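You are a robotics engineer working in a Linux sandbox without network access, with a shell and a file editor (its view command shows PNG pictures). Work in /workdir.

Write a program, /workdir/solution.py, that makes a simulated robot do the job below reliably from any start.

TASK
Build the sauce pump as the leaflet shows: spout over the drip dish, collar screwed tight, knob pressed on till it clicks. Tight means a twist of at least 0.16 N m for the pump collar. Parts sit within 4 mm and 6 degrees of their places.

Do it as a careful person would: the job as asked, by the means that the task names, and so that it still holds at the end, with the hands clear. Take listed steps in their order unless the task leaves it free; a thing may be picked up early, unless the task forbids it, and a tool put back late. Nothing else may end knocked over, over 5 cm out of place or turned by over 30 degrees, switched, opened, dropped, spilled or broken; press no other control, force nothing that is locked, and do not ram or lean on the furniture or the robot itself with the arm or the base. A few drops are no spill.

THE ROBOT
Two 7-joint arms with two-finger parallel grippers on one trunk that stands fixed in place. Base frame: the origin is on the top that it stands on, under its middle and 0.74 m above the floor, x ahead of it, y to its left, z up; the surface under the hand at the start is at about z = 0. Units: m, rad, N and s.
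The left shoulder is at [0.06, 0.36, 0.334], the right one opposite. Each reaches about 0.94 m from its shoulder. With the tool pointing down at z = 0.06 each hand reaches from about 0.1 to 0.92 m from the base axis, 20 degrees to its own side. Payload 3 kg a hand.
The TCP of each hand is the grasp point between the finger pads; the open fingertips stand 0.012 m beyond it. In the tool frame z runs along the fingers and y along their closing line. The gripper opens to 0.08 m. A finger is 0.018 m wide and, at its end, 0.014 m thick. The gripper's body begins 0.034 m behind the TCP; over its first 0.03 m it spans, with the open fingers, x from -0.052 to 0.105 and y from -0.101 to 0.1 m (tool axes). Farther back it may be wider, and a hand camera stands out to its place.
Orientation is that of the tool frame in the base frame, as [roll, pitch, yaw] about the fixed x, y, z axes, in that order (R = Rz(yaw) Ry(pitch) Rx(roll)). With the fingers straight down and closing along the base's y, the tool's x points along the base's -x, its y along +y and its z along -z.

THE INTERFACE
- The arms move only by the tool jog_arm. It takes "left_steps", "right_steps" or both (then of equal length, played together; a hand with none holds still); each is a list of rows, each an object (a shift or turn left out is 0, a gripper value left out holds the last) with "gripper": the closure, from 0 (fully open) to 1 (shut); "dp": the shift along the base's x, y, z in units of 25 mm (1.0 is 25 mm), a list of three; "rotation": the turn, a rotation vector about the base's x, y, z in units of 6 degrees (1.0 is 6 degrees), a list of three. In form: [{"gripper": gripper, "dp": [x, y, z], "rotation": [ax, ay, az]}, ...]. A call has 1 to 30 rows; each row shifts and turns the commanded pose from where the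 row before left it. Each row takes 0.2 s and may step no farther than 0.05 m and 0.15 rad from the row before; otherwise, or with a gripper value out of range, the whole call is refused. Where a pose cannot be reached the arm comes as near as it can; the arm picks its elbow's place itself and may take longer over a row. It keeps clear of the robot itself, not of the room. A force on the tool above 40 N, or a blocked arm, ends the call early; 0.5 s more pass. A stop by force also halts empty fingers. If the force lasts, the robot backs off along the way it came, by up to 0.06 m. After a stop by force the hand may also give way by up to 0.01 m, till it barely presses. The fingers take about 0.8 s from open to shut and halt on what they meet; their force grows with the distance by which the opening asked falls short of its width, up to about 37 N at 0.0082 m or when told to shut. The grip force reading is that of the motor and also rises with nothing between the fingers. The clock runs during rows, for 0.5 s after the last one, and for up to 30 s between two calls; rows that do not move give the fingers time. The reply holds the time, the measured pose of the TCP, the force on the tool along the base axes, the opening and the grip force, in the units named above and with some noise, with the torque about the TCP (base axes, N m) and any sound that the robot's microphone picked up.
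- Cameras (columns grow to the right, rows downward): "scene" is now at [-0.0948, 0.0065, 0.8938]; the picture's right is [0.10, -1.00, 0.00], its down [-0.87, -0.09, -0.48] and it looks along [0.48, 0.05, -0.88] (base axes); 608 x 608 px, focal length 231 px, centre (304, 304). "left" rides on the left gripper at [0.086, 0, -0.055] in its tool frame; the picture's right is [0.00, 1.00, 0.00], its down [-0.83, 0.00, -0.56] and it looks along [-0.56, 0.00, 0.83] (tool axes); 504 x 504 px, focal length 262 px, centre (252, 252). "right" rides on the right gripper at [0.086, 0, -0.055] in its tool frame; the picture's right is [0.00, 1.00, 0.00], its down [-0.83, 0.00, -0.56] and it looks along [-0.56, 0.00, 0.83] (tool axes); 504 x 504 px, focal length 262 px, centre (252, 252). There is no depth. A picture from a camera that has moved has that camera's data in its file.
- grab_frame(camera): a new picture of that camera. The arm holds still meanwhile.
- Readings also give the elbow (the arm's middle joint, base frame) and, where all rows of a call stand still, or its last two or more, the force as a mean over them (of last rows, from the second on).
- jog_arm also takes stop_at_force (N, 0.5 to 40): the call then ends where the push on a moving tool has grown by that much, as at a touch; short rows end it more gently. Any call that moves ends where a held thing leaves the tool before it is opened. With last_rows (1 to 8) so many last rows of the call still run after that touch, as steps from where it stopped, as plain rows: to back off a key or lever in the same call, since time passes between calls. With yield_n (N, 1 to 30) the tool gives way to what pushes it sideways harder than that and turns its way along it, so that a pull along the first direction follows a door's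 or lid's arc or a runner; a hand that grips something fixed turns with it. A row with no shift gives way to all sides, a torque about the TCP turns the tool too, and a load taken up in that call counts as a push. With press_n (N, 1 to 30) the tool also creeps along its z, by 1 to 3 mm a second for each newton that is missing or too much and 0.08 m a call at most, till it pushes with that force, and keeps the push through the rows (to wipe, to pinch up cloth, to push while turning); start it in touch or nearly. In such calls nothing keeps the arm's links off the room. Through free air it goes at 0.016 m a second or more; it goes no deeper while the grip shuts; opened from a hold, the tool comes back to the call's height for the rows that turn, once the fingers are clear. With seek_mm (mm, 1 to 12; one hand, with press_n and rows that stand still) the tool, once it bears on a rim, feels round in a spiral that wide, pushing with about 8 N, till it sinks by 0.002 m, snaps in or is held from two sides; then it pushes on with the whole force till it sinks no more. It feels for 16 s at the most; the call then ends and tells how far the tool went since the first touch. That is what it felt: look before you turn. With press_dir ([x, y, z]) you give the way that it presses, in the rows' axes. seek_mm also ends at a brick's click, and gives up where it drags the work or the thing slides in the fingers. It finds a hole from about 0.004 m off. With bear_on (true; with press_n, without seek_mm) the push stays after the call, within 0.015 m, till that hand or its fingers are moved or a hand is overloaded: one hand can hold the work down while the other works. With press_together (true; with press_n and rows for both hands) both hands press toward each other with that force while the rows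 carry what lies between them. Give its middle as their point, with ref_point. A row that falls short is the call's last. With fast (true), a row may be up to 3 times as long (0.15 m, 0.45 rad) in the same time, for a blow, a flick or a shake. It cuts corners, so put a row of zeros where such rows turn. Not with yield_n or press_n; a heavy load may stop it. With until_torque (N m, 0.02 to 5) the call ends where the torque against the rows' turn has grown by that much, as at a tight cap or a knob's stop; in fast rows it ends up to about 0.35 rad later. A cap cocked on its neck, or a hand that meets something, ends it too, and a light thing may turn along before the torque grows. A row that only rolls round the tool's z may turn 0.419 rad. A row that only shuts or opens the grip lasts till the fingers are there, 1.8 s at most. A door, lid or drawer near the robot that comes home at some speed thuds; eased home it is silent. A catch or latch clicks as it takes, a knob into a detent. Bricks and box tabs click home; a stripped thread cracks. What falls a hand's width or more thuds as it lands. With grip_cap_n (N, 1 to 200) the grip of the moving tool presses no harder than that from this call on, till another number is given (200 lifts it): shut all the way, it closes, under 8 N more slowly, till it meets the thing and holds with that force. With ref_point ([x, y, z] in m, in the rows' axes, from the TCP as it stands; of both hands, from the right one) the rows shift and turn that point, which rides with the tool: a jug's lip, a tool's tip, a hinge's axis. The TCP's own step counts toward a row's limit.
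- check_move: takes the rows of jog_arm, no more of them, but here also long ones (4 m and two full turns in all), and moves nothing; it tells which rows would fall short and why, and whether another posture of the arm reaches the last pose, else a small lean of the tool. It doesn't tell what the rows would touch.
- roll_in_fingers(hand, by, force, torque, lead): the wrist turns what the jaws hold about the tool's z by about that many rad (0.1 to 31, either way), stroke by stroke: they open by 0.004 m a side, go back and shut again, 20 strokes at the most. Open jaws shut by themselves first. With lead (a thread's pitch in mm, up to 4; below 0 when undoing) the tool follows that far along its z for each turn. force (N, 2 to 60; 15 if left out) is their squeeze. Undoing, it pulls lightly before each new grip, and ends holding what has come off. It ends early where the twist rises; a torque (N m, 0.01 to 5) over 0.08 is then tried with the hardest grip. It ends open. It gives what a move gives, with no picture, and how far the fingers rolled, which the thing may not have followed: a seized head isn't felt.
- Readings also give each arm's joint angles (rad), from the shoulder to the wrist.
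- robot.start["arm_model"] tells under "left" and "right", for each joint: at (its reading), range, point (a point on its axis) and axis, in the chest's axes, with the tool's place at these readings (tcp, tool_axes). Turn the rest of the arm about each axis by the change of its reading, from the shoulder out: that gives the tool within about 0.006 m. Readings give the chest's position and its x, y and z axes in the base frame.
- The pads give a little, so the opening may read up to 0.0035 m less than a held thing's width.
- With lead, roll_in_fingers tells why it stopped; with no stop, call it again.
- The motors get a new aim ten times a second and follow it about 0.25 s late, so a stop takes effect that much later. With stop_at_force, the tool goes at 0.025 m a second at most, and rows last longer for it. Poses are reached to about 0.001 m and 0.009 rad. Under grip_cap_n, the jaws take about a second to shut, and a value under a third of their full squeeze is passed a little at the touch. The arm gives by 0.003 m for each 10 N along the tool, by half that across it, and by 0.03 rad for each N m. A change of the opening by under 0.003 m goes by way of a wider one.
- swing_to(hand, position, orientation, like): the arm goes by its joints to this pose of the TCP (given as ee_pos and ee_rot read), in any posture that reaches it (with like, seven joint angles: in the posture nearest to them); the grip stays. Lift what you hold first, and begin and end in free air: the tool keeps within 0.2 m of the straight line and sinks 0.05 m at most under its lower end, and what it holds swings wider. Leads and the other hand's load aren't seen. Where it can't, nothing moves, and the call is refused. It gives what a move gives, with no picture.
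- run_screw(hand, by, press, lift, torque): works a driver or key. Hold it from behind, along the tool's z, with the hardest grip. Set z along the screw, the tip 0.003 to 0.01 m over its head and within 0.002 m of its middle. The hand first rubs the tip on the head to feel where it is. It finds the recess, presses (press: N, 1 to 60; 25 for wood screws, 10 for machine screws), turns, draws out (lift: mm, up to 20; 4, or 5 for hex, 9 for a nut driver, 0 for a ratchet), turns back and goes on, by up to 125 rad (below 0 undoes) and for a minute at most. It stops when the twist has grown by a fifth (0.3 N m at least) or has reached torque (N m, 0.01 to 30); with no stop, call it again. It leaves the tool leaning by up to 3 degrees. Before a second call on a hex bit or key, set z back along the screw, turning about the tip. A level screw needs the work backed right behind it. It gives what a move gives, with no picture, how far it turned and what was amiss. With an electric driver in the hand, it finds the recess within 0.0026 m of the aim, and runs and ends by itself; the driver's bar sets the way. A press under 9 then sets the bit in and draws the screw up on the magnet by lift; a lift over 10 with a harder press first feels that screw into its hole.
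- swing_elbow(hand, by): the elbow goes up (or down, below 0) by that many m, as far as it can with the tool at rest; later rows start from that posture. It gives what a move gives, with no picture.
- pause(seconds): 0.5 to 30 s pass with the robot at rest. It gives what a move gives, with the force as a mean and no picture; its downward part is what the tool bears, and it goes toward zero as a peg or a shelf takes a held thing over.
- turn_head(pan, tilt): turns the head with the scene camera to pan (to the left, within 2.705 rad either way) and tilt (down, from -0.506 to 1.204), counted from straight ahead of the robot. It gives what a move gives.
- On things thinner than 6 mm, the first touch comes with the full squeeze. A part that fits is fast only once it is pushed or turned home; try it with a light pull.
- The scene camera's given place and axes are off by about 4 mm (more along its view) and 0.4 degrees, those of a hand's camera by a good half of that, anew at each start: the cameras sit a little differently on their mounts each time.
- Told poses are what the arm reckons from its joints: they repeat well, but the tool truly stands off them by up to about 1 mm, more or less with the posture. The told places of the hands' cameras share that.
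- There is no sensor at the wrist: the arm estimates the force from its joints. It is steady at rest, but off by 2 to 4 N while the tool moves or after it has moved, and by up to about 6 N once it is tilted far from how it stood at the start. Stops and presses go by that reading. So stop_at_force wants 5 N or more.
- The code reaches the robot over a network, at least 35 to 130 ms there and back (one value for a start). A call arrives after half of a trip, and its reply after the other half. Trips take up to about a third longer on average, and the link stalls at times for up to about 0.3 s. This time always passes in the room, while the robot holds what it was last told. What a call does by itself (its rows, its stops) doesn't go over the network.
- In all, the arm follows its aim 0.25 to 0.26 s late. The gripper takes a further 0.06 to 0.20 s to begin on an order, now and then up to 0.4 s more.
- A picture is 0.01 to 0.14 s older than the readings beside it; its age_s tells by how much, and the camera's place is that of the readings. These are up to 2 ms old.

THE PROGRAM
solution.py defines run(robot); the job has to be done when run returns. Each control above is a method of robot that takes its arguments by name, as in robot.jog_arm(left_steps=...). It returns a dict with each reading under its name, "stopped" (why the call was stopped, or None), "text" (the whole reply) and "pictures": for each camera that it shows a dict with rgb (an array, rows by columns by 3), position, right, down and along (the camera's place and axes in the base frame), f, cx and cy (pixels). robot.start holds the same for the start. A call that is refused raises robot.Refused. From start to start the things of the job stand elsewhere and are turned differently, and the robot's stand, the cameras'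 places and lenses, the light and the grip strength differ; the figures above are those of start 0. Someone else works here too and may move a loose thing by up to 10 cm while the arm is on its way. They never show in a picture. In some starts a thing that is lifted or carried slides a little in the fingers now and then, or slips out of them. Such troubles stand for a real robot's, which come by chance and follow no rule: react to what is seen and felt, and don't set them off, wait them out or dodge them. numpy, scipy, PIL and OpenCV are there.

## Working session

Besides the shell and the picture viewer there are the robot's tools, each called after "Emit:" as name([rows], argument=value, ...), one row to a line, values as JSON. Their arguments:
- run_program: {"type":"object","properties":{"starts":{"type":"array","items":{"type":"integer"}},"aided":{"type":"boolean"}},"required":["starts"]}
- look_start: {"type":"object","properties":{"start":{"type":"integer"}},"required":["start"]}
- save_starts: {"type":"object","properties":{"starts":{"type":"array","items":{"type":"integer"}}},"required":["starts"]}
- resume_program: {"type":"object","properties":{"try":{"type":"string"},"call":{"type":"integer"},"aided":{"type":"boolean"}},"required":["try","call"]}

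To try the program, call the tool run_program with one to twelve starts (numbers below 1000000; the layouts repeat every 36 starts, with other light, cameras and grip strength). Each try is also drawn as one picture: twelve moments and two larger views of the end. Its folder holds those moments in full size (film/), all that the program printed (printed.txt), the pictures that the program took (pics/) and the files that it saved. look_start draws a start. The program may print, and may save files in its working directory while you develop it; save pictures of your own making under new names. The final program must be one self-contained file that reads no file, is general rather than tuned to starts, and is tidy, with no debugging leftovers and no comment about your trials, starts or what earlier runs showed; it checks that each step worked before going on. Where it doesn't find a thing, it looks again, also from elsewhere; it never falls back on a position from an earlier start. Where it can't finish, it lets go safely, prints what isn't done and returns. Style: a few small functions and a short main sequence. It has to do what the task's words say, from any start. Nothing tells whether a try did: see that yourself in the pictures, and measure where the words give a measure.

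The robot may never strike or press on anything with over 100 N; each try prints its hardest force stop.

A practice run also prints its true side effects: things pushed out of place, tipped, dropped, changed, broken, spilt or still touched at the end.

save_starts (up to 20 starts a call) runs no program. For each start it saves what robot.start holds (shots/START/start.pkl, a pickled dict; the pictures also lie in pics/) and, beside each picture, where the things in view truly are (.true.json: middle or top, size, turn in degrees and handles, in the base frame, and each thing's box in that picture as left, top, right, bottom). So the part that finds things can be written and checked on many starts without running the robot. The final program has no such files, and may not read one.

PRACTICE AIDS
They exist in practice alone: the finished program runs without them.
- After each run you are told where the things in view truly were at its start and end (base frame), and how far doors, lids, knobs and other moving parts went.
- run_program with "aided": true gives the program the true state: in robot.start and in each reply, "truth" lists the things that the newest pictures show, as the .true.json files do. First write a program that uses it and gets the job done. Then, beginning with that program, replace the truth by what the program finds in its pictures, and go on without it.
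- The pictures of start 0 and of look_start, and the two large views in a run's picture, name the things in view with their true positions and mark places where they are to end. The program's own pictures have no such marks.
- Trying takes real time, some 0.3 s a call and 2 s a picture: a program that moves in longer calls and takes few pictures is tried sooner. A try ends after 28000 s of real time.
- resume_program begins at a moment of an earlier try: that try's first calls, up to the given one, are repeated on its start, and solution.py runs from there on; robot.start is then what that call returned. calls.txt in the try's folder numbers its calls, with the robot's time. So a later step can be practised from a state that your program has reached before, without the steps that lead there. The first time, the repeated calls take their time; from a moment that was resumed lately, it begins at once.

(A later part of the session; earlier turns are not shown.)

View /workdir/v/a.png

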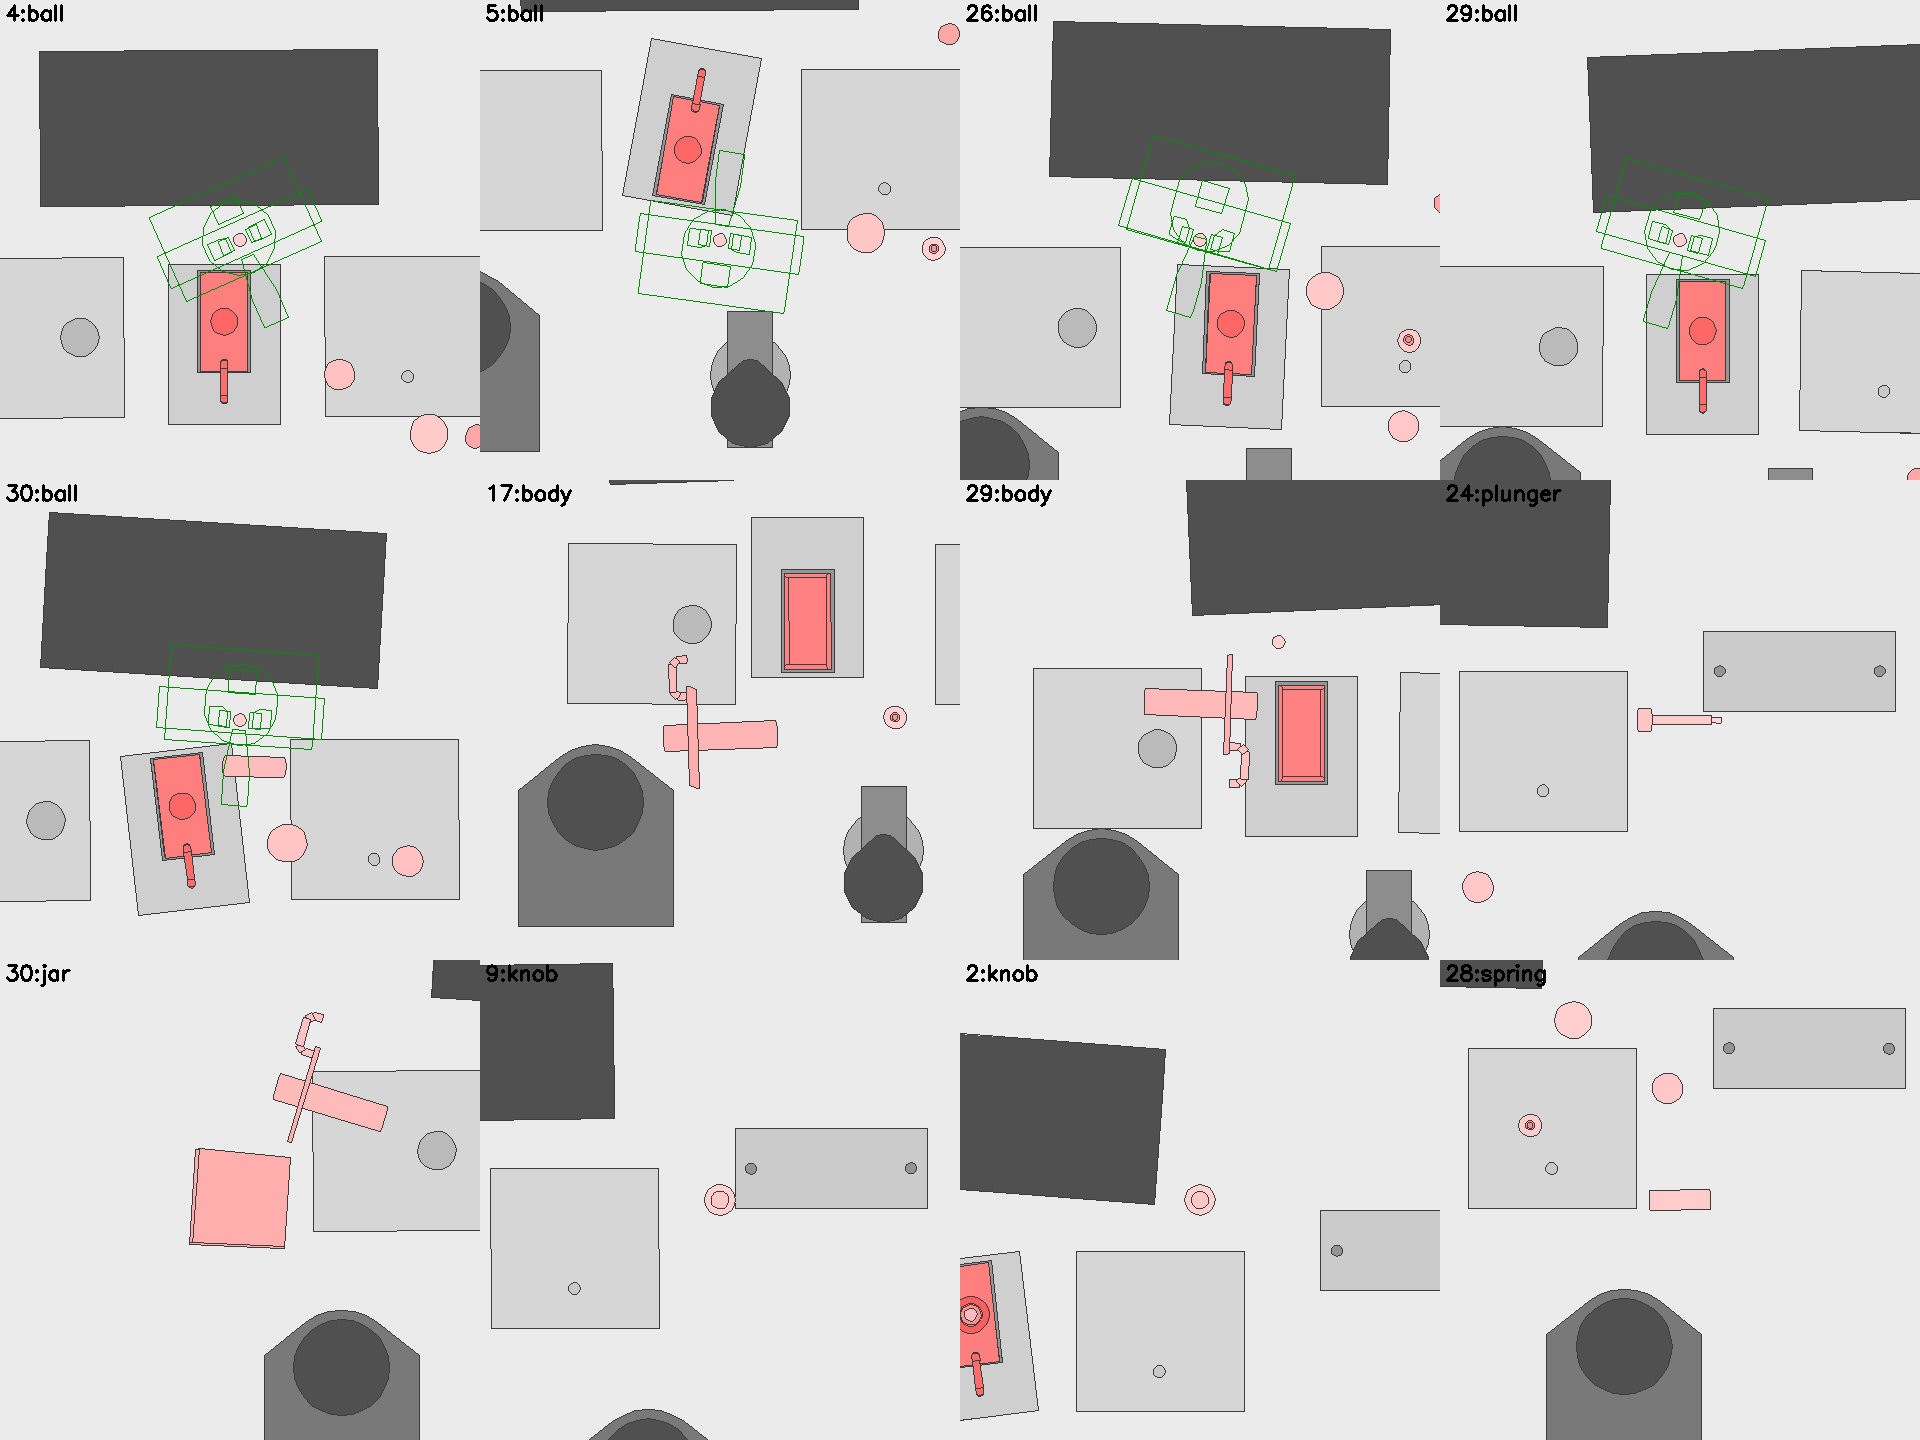

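```bash
cd /workdir; ls; wc -l src/*; cat src/geo.py src/shape.py src/things.py
```

```text
P.json
cal.pkl
dev.py
dev2.py
diag.py
dims.py
e1.py
e2.py
e3.py
e4.py
e5.py
e5a.py
ev1.py
ev2.py
ev_a.txt
ev_all.txt
ev_b.txt
evall.sh
fits
lib0.py
meas.py
model7.py
models_p.py
mont.py
pics
runs
shots
show.py
solution.py
src
start0
t1.py
t2.py
t3.py
t4.py
t5.py
t6.py
t7.py
t8.py
t9.py
tab.py
v
  104 src/arm.py
  136 src/bench.py
  180 src/find.py
   78 src/geo.py
  386 src/job.py
   37 src/kin0.py
   96 src/plan.py
  144 src/see.py
  128 src/shape.py
   53 src/things.py
 1342 total
from collections import namedtuple
from copy import copy
from functools import lru_cache
from itertools import accumulate

import cv2
import numpy as np
from numpy.linalg import inv, norm
from scipy.sparse.csgraph import dijkstra
from scipy.spatial import ConvexHull, cKDTree
from scipy.spatial.transform import Rotation

X, Y, Z = np.eye(3)
RANDOM = np.random.default_rng(0)


class Trouble(Exception):
    """A step did not go as it should."""


# ---------------------------------------------------------------- poses

def unit(v):
    return v / (norm(v, axis=-1, keepdims=True) + 1e-12)


def shift(at):
    """4x4 pose, or a stack of them, that only shifts."""
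    T = np.tile(np.eye(4), np.shape(at)[:-1] + (1, 1))
    T[..., :3, 3] = at
    return T


def turn(vector):
    """4x4 pose, or a stack of them, that only turns by a rotation vector."""
    T = shift(0 * np.asarray(vector))
    T[..., :3, :3] = Rotation.from_rotvec(np.reshape(vector, (-1, 3))).as_matrix().reshape(T.shape[:-2] + (3, 3))
    return T


def spin(axis, degrees):
    return turn(np.radians(degrees)[..., None] * axis)


def frame(at, axes):
    """Pose from an origin and three nearly square axes."""
    return shift(at) @ turn(Rotation.from_matrix(np.transpose(axes)).as_rotvec())


def carry(T, points):
    """Rows of points moved by one pose, or by each of a stack of poses."""
    return points @ np.swapaxes(T[..., :3, :3], -1, -2) + T[..., None, :3, 3]


def spot(T, point):
    """One point moved by a pose, or by each of a stack of poses."""
    return T[..., :3, :3] @ point + T[..., :3, 3]


def gap(A, B):
    """Shift and rotation vector, in base axes, that lead from pose A to pose B."""
    R = B[..., :3, :3] @ np.swapaxes(A[..., :3, :3], -1, -2)
    vector = Rotation.from_matrix(R.reshape(-1, 3, 3)).as_rotvec().reshape(R.shape[:-1])
    return np.concatenate([B[..., :3, 3] - A[..., :3, 3], vector], -1)


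def heading(T):
    """Turn of a pose's x axis about the upright, in degrees."""
    return np.degrees(np.arctan2(T[1, 0], T[0, 0]))


def nudged(T, step, about=0 * X):
    """Pose T after a shift and a turn in base axes, the turn about one of its own points."""
    hub = spot(T, about)
    return shift(hub + step[..., :3]) @ turn(step[..., 3:]) @ shift(-hub) @ T


DOWN = spin(Y, 180)


# ---------------------------------------------------------------- shapes

def ring(r, z, x=0, y=0, n=28):
    a = np.arange(n) * 2 * np.pi / n
    return np.stack([x + r * np.cos(a), y + r * np.sin(a), np.full(n, z)], 1)


def rect(a, b, z, x=0, y=0):
    return np.array([[x + a, y + b, z], [x - a, y + b, z], [x - a, y - b, z], [x + a, y - b, z]], float)


def drum(r, z0, z1, x=0, y=0):
    return np.vstack([ring(r, z0, x, y), ring(r, z1, x, y)])


def block(a, b, z0, z1, x=0, y=0):
    return np.vstack([rect(a, b, z0, x, y), rect(a, b, z1, x, y)])


def pipe(r, *joints):
    """Straight round pieces from joint to joint, each joint given as x and z."""
    joints = np.insert(np.array(joints, float), 1, 0, axis=1)
    return [carry(shift(a) @ turn(Y * np.arctan2(way[0], way[2])), drum(r, 0, norm(way))[::2])
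            for a, way in zip(joints, np.diff(joints, axis=0))]


def edge_samples(a, b, face, other, sharp, pitch):
    """Rows of point, direction, both face normals, sharpness and length along one edge."""
    length = norm(b - a)
    n = int(length / pitch) + 1
    return [[*(a + (b - a) * (i + .5) / n), *((b - a) / length), *face, *other, sharp, length / n] for i in range(n)]


def hull_edges(hull, pitch):
    rows = []
    for f, k in np.argwhere(hull.neighbors > np.arange(len(hull.neighbors))[:, None]):
        face, other = hull.equations[[f, hull.neighbors[f, k]], :3]
        if face @ other < .9999:
            rows += edge_samples(*hull.points[np.delete(hull.simplices[f], k)], face, other, face @ other < .75, pitch)
    return rows


def hull_planes(hull):
    return np.unique(hull.equations.round(6), axis=0)


class Shape:
    """A thing's form in mm. The eye meets its convex solids, pipes and loops; the arm meets its bulk."""

    def __init__(self, solids=(), pipes=(), loops=(), bulk=None, pitch=6):
        solids, pipes = ([ConvexHull(piece / 1000) for piece in group] for group in (solids, pipes))
        bulk = [ConvexHull(piece / 1000) for piece in bulk] if bulk else solids + pipes
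        pitch /= 1000
        self.opaque, self.planes = [hull_planes(h) for h in solids], [hull_planes(h) for h in bulk]
        self.pieces, self.corners = [h.points for h in {*solids, *pipes, *bulk}], np.vstack([h.points for h in bulk])
        self.half = np.ptp(self.corners, axis=0) / 2
        self.middle = self.corners.min(0) + self.half
        self.radius = norm(self.corners - self.middle, axis=1).max()
        skin = np.vstack([self.corners] + [np.array(hull_edges(h, pitch))[:, :3] for h in bulk])
        self.skin = skin[np.unique(skin // pitch, axis=0, return_index=True)[1]]
        rows = [row for h in solids for row in hull_edges(h, pitch)]
        rows += [row for h in pipes for row in hull_edges(h, pitch) if not row[12]]
        for points, face in loops:
            for a, b in zip(points / 1000, np.roll(points, 1, 0) / 1000):
                rows += edge_samples(a, b, face, face, True, pitch)
        self.edges = np.array(rows)

    def distance(self, points, enough=.03):
        """Lower bound of each point's distance from the bulk; negative inside."""
        out = (np.abs(points - self.middle) - self.half).max(-1)
        near = points[out < enough]
        out[out < enough] = np.min([(near @ p[:, :3].T + p[:, 3]).max(-1) for p in self.planes], 0)
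        return out

    def room(self, poses, other, T):
        """Distance from this shape, at each of the poses, to another shape at pose T."""
        poses = inv(T) @ poses
        out = other.distance(spot(poses, self.middle), self.radius + .03) - self.radius
        near = poses[out < .03]
        out[out < .03] = np.minimum(other.distance(carry(near, self.skin)).min(-1),
                                    self.distance(carry(inv(near), other.skin)).min(-1))
        return out

    def lowest(self, T):
        return (T[..., 2, :3] @ self.corners.T).min(-1) + T[..., 2, 3]

    def hides(self, points, eye):
        """Which points have a solid between them and the eye."""
        hidden = np.zeros(len(points), bool)
        for p in self.opaque:
            near, far = points @ p[:, :3].T + p[:, 3] + .0004, p[:, :3] @ eye + p[:, 3] + .0004
            cut = near / (near - far + 1e-12)
            enter = np.where(near > 0, np.where(far < 0, cut, 2), 0).max(1)
            leave = np.where((near <= 0) & (far > 0), cut, 1).min(1)
            hidden |= enter < leave
        return hidden

    def outline(self, eye):
        """Visible edge points seen from the eye, with each edge's direction and length."""
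        e = self.edges
        ray = unit(eye - e[:, :3])
        front, back = (ray * e[:, 6:9]).sum(1) >= 0, (ray * e[:, 9:12]).sum(1) >= 0
        keep = np.flatnonzero(np.where(e[:, 12] > 0, front | back, front != back))
        keep = keep[~self.hides(e[keep, :3], eye)]
        e, ray = e[keep], ray[keep]
        along = np.where(e[:, 12:13] > 0, e[:, 3:6], unit(np.cross(ray, e[:, 6:9] + e[:, 9:12])))
        return e[:, :3], along, e[:, 13] * norm(np.cross(e[:, 3:6], ray), axis=1)


@lru_cache(None)
def gripper(opening, seen=False):
    """The hand in its tool frame with the fingers that many mm apart, or as much of it as its camera sees."""
    w = opening / 2
    fingers = [piece * [1, side, 1] for side in (1, -1) for piece in (
        block(9, 7, -7, 12, 0, w + 7), np.vstack([rect(9.5, 5, -4, 0, w + 9), block(10.5, 8, -35, -22, 0, w + 19)]))]
    if seen:
        return Shape([piece * [1.12, 1, 1] + Z for piece in fingers] + [block(24, 103, -112, -33)], pitch=99)
    camera = np.vstack([block(5, 8, -97, -87, 30), block(19, 16, -82, -47, 95)])
    return Shape(fingers + [block(21, 103, -112, -34), block(12, 17, -81, -43, -40), camera,
                            block(57, 92, -158, -112, -12), drum(46, -200, -112)[::2]], pitch=8)


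TRUNK = Shape([drum(50, 0, 60), block(85, 28, 50, 112, -5), np.vstack([ring(20, 110), ring(50, 900, -40)])[::2]]
              + [piece for y in (360, -360) for piece in (
                  drum(60, 0, 280, 60, y), np.vstack([ring(72, 0, 60, y), rect(85, 97, 0, -10, y), ring(60, 140, 60, y),
                                                      rect(70, 55, 140, -10, y)]))], pitch=25)


# ---------------------------------------------------------------- the things of the job

def both(piece, axis):
    return [piece, piece * (1 - 2 * axis)]


SHAPES = {
    "leaflet": Shape([np.array([[x, y, z] for y in (-210, 210) for x, z in ((-94, 0), (-91, 0), (41, 265), (44, 265))])],
                     bulk=[np.vstack([rect(97, 211, 0), rect(30, 211, 267, 67)])], pitch=20),
    "board": Shape([block(99.8, 104.7, 0, 6.5)], bulk=[block(100, 105, 0, 8)], pitch=10),
    "cup": Shape([drum(24, 8, 46.5)], loops=[(ring(17.7, 46.5), Z)], bulk=[drum(24, 8, 48)]),
    "peg": Shape([drum(7.4, 8, 27.5)], pitch=4),
    "press": Shape([block(49.2, 119, 0, 17.5), *both(drum(5, 17.5, 102, 0, 100)[::2], Y)],
                   bulk=[block(50, 120, 0, 24), *both(drum(7, 20, 102, 0, 100)[::2], Y)], pitch=10),
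    "stand": Shape([block(98.3, 68.4, 0, 13, 29), block(63.2, 32.3, 13, 98.1)],
                   loops=[(rect(61.5, 30.5, 98.1), Z), (ring(28, 17, 97.5), Z)],
                   bulk=[block(100, 70, 0, 18, 29), block(64, 33, 13, 100)], pitch=8),
    "jar": Shape([np.vstack([rect(56.9, 26.4, 0), rect(59.8, 28.9, 114.8)])], loops=[(rect(57, 26, 114.8), Z)],
                 bulk=[*both(np.vstack([rect(57, 1.5, 0, 0, 25), rect(60, 1.5, 115, 0, 27.5)]), Y),
                       *both(np.vstack([rect(1.5, 26.5, 0, 55.5), rect(1.5, 29, 115, 58.5)]), X)], pitch=7),
    "body": Shape([drum(16.7, 0, 139.5), block(61.9, 29, 103, 106)],
                  pipe(4.8, (52, 106), (52, 122), (58, 128), (92, 128), (98, 122), (98, 110)), [(ring(14.4, 139.5), Z)]),
    "ball": Shape([np.vstack([ring(8 * np.cos(a), 8 + 8 * np.sin(a), n=16) for a in np.linspace(-1.4, 1.4, 9)])]),
    "spring": Shape([drum(12.8, 0, 75)], pitch=4),
    "plunger": Shape([drum(14.2, 0, 14.5), drum(5.6, 14.5, 91), drum(3.5, 91, 103.5)], pitch=4),
    "collar": Shape([drum(23.1, 0, 17.5)], loops=[(ring(6.9, 17.5), Z), (ring(18, 0), -Z)]),
    "knob": Shape([drum(11, 0, 13), np.vstack([ring(11, 13), drum(19, 15.4, 24.2), ring(10, 28.4), ring(3, 29)])],
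                  loops=[(ring(5, 0), -Z)]),
}
SHAPES["second board"] = SHAPES["board"]
SHAPES["unseen"] = Shape([block(350, 700, 0, 150, 400), np.vstack([rect(160, 450, 0, 540), rect(110, 450, 275, 590)])], pitch=50)
PARTS = ("jar", "body", "ball", "spring", "plunger", "collar", "knob")
FIXTURES = ("leaflet", "board", "second board", "press", "stand")
BENEATH = ("board", "second board", "cup", "peg")
ALL, HALF, ONE = np.arange(0, 360, 8), np.arange(0, 180, 8), np.zeros(1)
LOOKS = {  # colour, a point of that colour in mm, least score, and the ways it rests: tilt about its x, turns on the table
    "leaflet": ("plain", (-60, 0, 66), .4, [(0, np.arange(-36, 37, 4))]),
    "board": ("blue", (0, 0, 8), .3, [(0, HALF)]),
    "second board": ("blue", (0, 0, 8), .3, [(0, HALF)]),
    "press": ("green", (0, 0, 15), .3, [(0, HALF)]),
    "stand": ("plain", (0, 0, 70), .4, [(0, ALL)]),
    "jar": ("plain", (0, 0, 60), .36, [(0, HALF), (91, ALL)]),
    "body": ("plain", (0, 0, 100), .33, [(0, ALL), (83, ALL), (-83, ALL)]),
    "cup": ("blue", (0, 22, 46), .4, [(0, ONE)]),
    "knob": ("green", (0, 0, 18), .3, [(0, ONE), (180, ONE), (62, ALL[::3]), (90, ALL[::3])]),
    "collar": ("plain", (0, 0, 9), .36, [(0, ONE), (180, ONE), (90, ALL[::2])]),
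    "plunger": ("plain", (0, 0, 8), .26, [(0, ONE), (96, ALL), (25, ALL[::3]), (55, ALL[::2])]),
    "spring": ("striped", (0, 0, 37), .17, [(0, ONE), (90, HALF), (25, ALL[::3]), (55, ALL[::2])]),
    "ball": ("plain", (0, 0, 8), .09, [(0, ONE)]),
    "peg": ("blue", (0, 0, 27), .42, [(0, ONE)]),
}
```

```bash
cd /workdir; cat src/see.py src/find.py
```

```text
# ---------------------------------------------------------------- seeing

LENS = shift([.0857, 0, -.0546]) @ spin(Y, -34) @ spin(Z, 90)


def blur(image, sigma):
    return cv2.GaussianBlur(image, (0, 0), sigma)


def morph(image, operation, size):
    return cv2.morphologyEx(np.float32(image), operation, cv2.getStructuringElement(cv2.MORPH_ELLIPSE, (size, size)))


def sample(image, uv):
    """Image values at rows of pixel places; zero outside the picture."""
    out = cv2.remap(image, uv.reshape(-1, uv.shape[-2], 2).astype(np.float32) - .5, None, cv2.INTER_LINEAR)
    return out.reshape(uv.shape[:-1] + image.shape[2:])


def edge_map(rgb):
    """Strength and direction of the edges, the direction as a doubled angle."""
    tone = blur(np.log(rgb.astype(np.float32) + 25), .6)
    gx, gy = (cv2.Scharr(tone, -1, *d) / 32 for d in ((1, 0), (0, 1)))
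    field = np.dstack([(gy * gy - gx * gx).sum(2), -2 * (gx * gy).sum(2)])
    energy = (gx * gx + gy * gy).sum(2)
    return field / (.5 * energy + blur(energy, 2) + .0015)[..., None]


def colour_mask(rgb, colour):
    """Pixels that are striped, blue, green or plain (steel, white, black); print on orange cloth doesn't count."""
    r, g, b = np.moveaxis(blur(rgb.astype(np.float32), .7) + 12, 2, 0)
    blue, green = (b > 1.2 * r) & (b > 1.05 * g), (g > 1.2 * r) & (g > 1.15 * b)
    wood = (r > 1.45 * b) & (r < 1.6 * g)
    warmth, redness = (np.median(np.append(ratio[wood], usual)) for ratio, usual in ((r / b, 2), (r / g, 1.3)))
    cloth = morph(morph(r > 1.25 * redness * g, cv2.MORPH_OPEN, 5), cv2.MORPH_CLOSE, 25) > 0
    if colour == "striped":
        stripes = morph(g, cv2.MORPH_CLOSE, 7) > 1.15 * morph(g, cv2.MORPH_OPEN, 7) + 1
        return morph(morph(stripes & ~cloth, cv2.MORPH_CLOSE, 7), cv2.MORPH_OPEN, 9)
    mask = {"blue": blue, "green": green, "plain": ~(blue | green | cloth | (r > .74 * warmth * b))}[colour]
    return morph(morph(mask, cv2.MORPH_OPEN, 3), cv2.MORPH_CLOSE, 9)


def agreement(edges, way):
    """How well sampled edges agree with these directions, from -1 to 1."""
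    u, v = way[..., 0], way[..., 1]
    return (edges[..., 0] * (u * u - v * v) + 2 * edges[..., 1] * u * v) / (u * u + v * v + 1e-9)


class View:
    """One picture of a hand's camera, with the hand that is in front of it."""

    def __init__(self, picture, arm):
        self.arm, self.rgb, self.edges = arm, picture["rgb"], edge_map(picture["rgb"])
        self.told = frame(picture["position"], [picture[k] for k in ("right", "down", "along")])
        self.f, self.centre = picture["f"], np.array([picture["cx"], picture["cy"]])
        self.tool = self.told @ inv(LENS)
        self.screens = [(gripper(round(1000 * arm.opening), seen=True), self.tool)]

    @lru_cache(40)
    def stencil(self, colour):
        """The same view, showing only what has this colour."""
        view = copy(self)
        view.rgb = np.dstack([blur(np.float32(200) * colour_mask(self.rgb, colour), 1.2)] * 3)
        view.edges = edge_map(view.rgb + 200)
        return view

    @property
    def T(self):
        return self.told @ self.arm.mount

    def project(self, local):
        return self.centre + self.f * local[..., :2] / np.maximum(local[..., 2:], 1e-3)

    def pixels(self, points):
        return self.project(carry(inv(self.T), points))

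    def shows(self, points, others=()):
        """Which points lie in the picture and are not behind the hand or the other things."""
        seen = (np.abs(self.pixels(points) - self.centre) < self.centre - 4).all(-1)
        for shape, T in [*self.screens, *others]:
            own = carry(inv(T), np.vstack([points, self.T[:3, 3]]))
            own, eye = own[:-1], own[-1]
            way = eye - own
            reach = np.clip(((shape.middle - own) * way).sum(1) / (way * way).sum(1), 0, 1)
            near = seen & (norm(own + reach[:, None] * way - shape.middle, axis=1) < shape.radius)
            if near.any():
                seen[near] = ~shape.hides(own[near], eye)
        return seen

    def outline(self, shape, T, others, steps):
        """Visible edge points of a shape, their normals and lengths in pixels, and the agreement across them."""
        points, along, length = shape.outline(spot(inv(T), self.T[:3, 3]))
        seen = self.shows(carry(T, points), others)
        if not seen.any():
            return np.zeros((0, 3)), np.zeros((0, 2)), np.zeros(0), np.zeros((0, len(steps)))
        points, ahead = carry(T, points[seen]), carry(T, points[seen] + 1e-4 * along[seen])
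        uv = self.pixels(points)
        way = unit(self.pixels(ahead) - uv)
        normal = way[:, ::-1] * [1, -1]
        profile = agreement(sample(self.edges, uv[:, None] + steps[:, None] * normal[:, None]), way[:, None])
        return points, normal, length[seen] * self.f / norm(points - self.T[:3, 3], axis=1), profile

    def offsets(self, shape, T, others, reach):
        """Per edge point: pixels to the nearest fitting edge, a weight, and the effect of moving the point."""
        steps = np.arange(-2 * reach - 1, 2 * reach + 1.1, .5)
        points, normal, length, profile = self.outline(shape, T, others, steps)
        lower, mid, upper = profile[:, :-2], profile[:, 1:-1], profile[:, 2:]
        merit = mid * (mid >= np.maximum(lower, upper)) * np.exp(-.5 * (steps[1:-1] / reach) ** 2)
        pick = np.arange(len(points)), merit.argmax(1)
        bend = np.maximum(2 * mid[pick] - lower[pick] - upper[pick], 1e-6)
        offset = steps[1:-1][pick[1]] + np.clip(.25 * (upper[pick] - lower[pick]) / bend, -.5, .5)
        p = carry(inv(self.T), points)
        slope = np.column_stack([normal, -(normal * p[:, :2]).sum(1) / p[:, 2]]) * self.f / p[:, 2:]
        return points, offset, np.maximum(merit[pick], 0) * np.minimum(length, 8) / 8, slope @ self.T[:3, :3].T


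def lever(points, slope, hub):
    """Effect on each edge point of shifts, and of turns about a hub."""
    return np.hstack([slope, np.cross(points - hub, slope)])


def fit(shape, T, views, others, slack, first_reach, axes=np.eye(4), hub=None):
    """Pull a shape's outline onto the pictures' edges; slack is how far pose T may be off along the axes."""
    hub, first, A = shape.middle if hub is None else hub, T, np.kron(np.eye(2), axes[:3, :3])
    stiff = A @ np.diag(1 / np.square(slack)) @ A.T
    for reach in np.geomspace(first_reach, 1, 8):
        H, g = stiff.copy(), stiff @ gap(T @ shift(hub), first @ shift(hub))
        for view in views:
            points, offset, weight, slope = view.offsets(shape, T, others, reach)
            J = lever(points, slope, spot(T, hub))
            H, g = H + (J.T * weight) @ J, g + (J.T * weight) @ offset
        T = nudged(T, np.linalg.solve(H, g), hub)
    return T


def support(shape, T, views, others):
    """Mean agreement of the pictures' edges with the visible outline."""
    total = size = 0.0
    for view in views:
        _, _, length, profile = view.outline(shape, T, others, np.array([-.6, 0, .6]))
        total, size = total + profile.max(1) @ length, size + length.sum()
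    return total / (size + 30)


# ---------------------------------------------------------------- finding

FLAT, LOOSE = (.02, .02, .0003, .002, .002, .2), (.01, .01, .003, .1, .1, .3)
SIGHTS = unit(np.array([ring(np.sqrt(1 - z * z), z, n=233)[89 * i % 233] for i, z in enumerate(np.linspace(-1, 1, 233))]))


def covered(view, items, margin=0):
    """Mask of the pixels that these shapes cover, grown by a margin."""
    mask = np.zeros(view.rgb.shape[:2], np.uint8)
    for shape, T in items:
        for piece in shape.pieces:
            local = carry(inv(view.T) @ T, piece)
            if (local[:, 2] > .005).sum() > 2:
                cv2.fillConvexPoly(mask, cv2.convexHull(view.project(local[local[:, 2] > .005]).astype(np.int32)), 1)
    return cv2.dilate(mask, np.ones((2 * margin + 1,) * 2)) > 0


def unexplained(view, name, things):
    """Mask of the pixels that show neither the robot nor another thing that is known."""
    known = [(SHAPES[n], T) for n, T in things.items() if n != name and (name in FIXTURES or n not in BENEATH)]
    return ~covered(view, [*view.screens, (TRUNK, np.eye(4)), *known], 1)


@lru_cache(None)
def sketches(shape):
    """For each line of sight, some points of the outline and then a point just beside each along its edge."""
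    found = []
    for sight in SIGHTS:
        points, along, length = shape.outline(shape.middle + .35 * sight)
        pick = np.searchsorted(np.cumsum(length), np.linspace(.01, .99, 44) * length.sum())
        found.append(np.vstack([points[pick], points[pick] + .002 * along[pick]]))
    return np.array(found, np.float32)


def rough_scores(shape, poses, views, fields):
    """For each pose, how well its outline agrees with the spread edges in all views that show it."""
    total, seen = np.zeros((2, len(poses)))
    for view, field in zip(views, fields):
        inside = np.flatnonzero((np.abs(view.pixels(spot(poses, shape.middle)) / view.centre - 1) < 1 + shape.radius).all(1))
        for part in (inside[i:i + 2000] for i in range(0, len(inside), 2000)):
            local = (inv(view.T) @ poses[part]).astype(np.float32)
            sight = (spot(local, shape.middle)[:, None] @ local[:, :3, :3])[:, 0] @ -SIGHTS.T
            uv = view.project(carry(local, sketches(shape)[sight.argmax(1)]))
            found = sample(field, uv[:, :44])
            total[part] += agreement(found, uv[:, 44:] - uv[:, :44]).mean(1)
            seen[part] += found[..., 2].mean(1)
    return total / (seen + .8)


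def spread_edges(views, mask, step):
    """Mean edge field of some versions of one view, spread by about a step, with the mask as third layer."""
    fields = [blur(view.edges * mask[..., None], 430 * step) for view in views]
    return np.dstack([np.mean([f / (norm(f, axis=2, keepdims=True) + .0012 / step) for f in fields], 0), mask])


def floor_height(things, places):
    """Height of the table or board under each place."""
    places = places * [1, 1, 0] + .004 * Z
    on = [SHAPES[n].distance(carry(inv(T), places)) < 0 for n, T in things.items() if "board" in n]
    return .008 * np.any([np.zeros(len(places), bool)] + on, 0)


def resting_poses(name, stencils, masks, things, step):
    """Poses all over the table, in the ways it rests, at which most views show the thing's colour."""
    shape, (_, core, _, attitudes) = SHAPES[name], LOOKS[name]
    table = np.mgrid[-.06:.7:step, -.66:.7:step, 0:1].T
    if name not in FIXTURES:
        table[..., 2] = floor_height(things, table.reshape(-1, 3)).reshape(table.shape[:-1])
    poses, apart = [], [cv2.distanceTransform(np.uint8(s.rgb[..., 0] < 100), cv2.DIST_L2, 3) for s in stencils]
    for tilt, turns in attitudes:
        attitude = spin(X, tilt) @ shift(-np.divide(core, 1000))
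        places, votes = table - Z * shape.lowest(attitude), 0
        for view, mask, distance in zip(stencils, masks, apart):
            uv = view.pixels(places)
            votes += (sample(mask, uv) > .9) * np.where(sample(distance, uv) < 1 + 160 * shape.radius, 1, -1)
        poses.append((shift(places[votes > 0])[:, None] @ spin(Z, turns) @ attitude).reshape(-1, 4, 4))
    return np.concatenate(poses)


def guesses(name, views, things, step):
    """The likeliest few poses of a thing, at first resting flat and then shaken about."""
    shape, stencils = SHAPES[name], [view.stencil(LOOKS[name][0]) for view in views]
    masks = [np.float32(unexplained(view, name, things)) for view in views]
    fields = [spread_edges(pair, m, step) for *pair, m in zip(stencils, telling(name, views), masks)]
    poses = resting_poses(name, stencils, masks, things, step)
    score, marks, best = rough_scores(shape, poses, views, fields), carry(poses, shape.middle + np.diag(shape.half)), []
    while len(best) < 14 and (score > .05).any():
        best.append(score.argmax())
        score[norm(marks - marks[best[-1]], axis=2).max(1) < 3 * step] = 0
    poses, free = poses[best], name in PARTS
    for size in (1, 1, .6, .4, .3) if best else ():
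        steps = RANDOM.normal(0, size, (80, len(poses), 6)) * [step, step, .003 * free, .12 * free, .12 * free, .08]
        tried = np.concatenate([poses[None], nudged(poses, steps, shape.middle)])
        score = rough_scores(shape, tried.reshape(-1, 4, 4), views, fields).reshape(tried.shape[:2])
        score -= 20 * np.maximum(np.abs(shape.lowest(tried) - .004) - .005, 0) * free
        poses = tried[score.argmax(0), range(len(poses))][np.argsort(-score.max(0))]
    return poses[:6]


def contrast(name, T, stencils, things):
    """How much of the thing's colour there is inside its outline, and how little just outside."""
    inside, outside = [[100]], [[0] * 20]
    for view in stencils:
        free, (own, rim, halo) = unexplained(view, name, things), (covered(view, [(SHAPES[name], T)], m) for m in (0, 2, 8))
        inside.append(view.rgb[own & free, 0])
        outside.append(view.rgb[halo & ~rim & free, 0])
    return (np.concatenate(inside).mean() / 200) ** .5 * (1 - np.concatenate(outside).mean() / 250) ** (2 * (name in PARTS))


def telling(name, views):
    """The versions of the views whose edges tell most about the thing."""
    return [view.stencil(LOOKS[name][0]) for view in views] if name == "spring" else views


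def placed(things, *but):
    return [(SHAPES[name], T) for name, T in things.items() if name not in but]


def rating(name, T, views, things):
    """How well a thing at pose T explains the pictures' edges and colours."""
    views = [view for view in views if view.shows(carry(T, SHAPES[name].corners)).any()]
    edges = support(SHAPES[name], T, telling(name, views), placed(things, name))
    return edges * contrast(name, T, [view.stencil(LOOKS[name][0]) for view in views], things)


def rested(name, T, things):
    """The pose set down on the table or a board, if it is close to that."""
    shape = SHAPES[name]
    if name not in PARTS or name == "ball":
        T = shift(spot(T, shape.middle)) @ spin(Z, heading(T)) @ shift(-shape.middle)
    corners = carry(T, shape.corners)
    air = (corners[:, 2] - floor_height(things, corners)).min() if name in PARTS else T[2, 3]
    return shift(-Z * air) @ T if abs(air) < .005 else T


def search(name, views, things):
    """Poses at which the thing may be, the likeliest first."""
    shape, step, found = SHAPES[name], np.clip(SHAPES[name].radius / 13, .004, .016), []
    for T in guesses(name, views, things, step):
        near = [view for view in views if view.shows(carry(T, shape.corners)).any()]
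        T = fit(shape, T, telling(name, near), placed(things, name), LOOSE if name in PARTS else FLAT, 2 + 300 * step)
        score = rating(name, T, near, things)
        if score > LOOKS[name][2]:
            found.append((score * len(near) ** (.5 * (name == "ball")), rested(name, T, things)))
    return [T for _, T in sorted(found, key=lambda f: -f[0])]


def refit(name, T, views, things, tight, loose, axes=np.eye(4), hub=None):
    """Fit a thing that should be at pose T; a pose farther off is taken only where it fits clearly better."""
    shape, views, others = SHAPES[name], telling(name, views), placed(things, name)
    hub = shape.middle if hub is None else hub
    steps = RANDOM.normal(0, 1, (4000, 6)) * RANDOM.uniform(.2, 2, (4000, 1)) * loose
    tried = nudged(T, steps @ np.kron(np.eye(2), axes[:3, :3]).T, hub)
    fields = [spread_edges([view], np.float32(~covered(view, view.screens, 1)), .006) for view in views]
    starts = [(T, tight), (T, loose)] + [(P, loose) for P in tried[np.argsort(-rough_scores(shape, tried, views, fields))[:6]]]
    fits = [fit(shape, P, views, others, slack, 5, axes, hub) for P, slack in starts]
    return fits[np.argmax([support(shape, P, views, others) + .04 * (P is fits[0]) for P in fits])]


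def calibrate(arms, views, things):
    """Fit the cameras' mounts together with the places of the big flat things."""
    names = [name for name in FIXTURES if name in things]
    for reach in (3, 2, 2, 1.5, 1, 1):
        H = np.diag(np.r_[np.tile([.002] * 3 + [.004] * 3, 2), np.tile([.05, .05, .0002, .001, .001, .5], len(names))] ** -2.)
        g = H[:, :12] @ np.concatenate([gap(arm.mount, np.eye(4)) for arm in arms])
        for k, name in enumerate(names):
            for view in views:
                points, offset, weight, slope = view.offsets(SHAPES[name], things[name], placed(things, name), reach)
                J = np.zeros((len(points), len(H) // 6, 6))
                J[:, arms.index(view.arm)] = -lever(points, slope, view.T[:3, 3]) @ np.kron(np.eye(2), view.T[:3, :3])
                J[:, 2 + k] = lever(points, slope, things[name][:3, 3])
                J = J.reshape(len(points), len(H))
                H, g = H + (J.T * weight) @ J, g + (J.T * weight) @ offset
        steps = np.linalg.solve(H, g).reshape(-1, 6)
        for arm, step in zip(arms, steps):
            arm.mount = nudged(arm.mount, step)
        for name, step in zip(names, steps[2:]):
            things[name] = nudged(things[name], step * [1, 1, 0, 0, 0, 1])
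```

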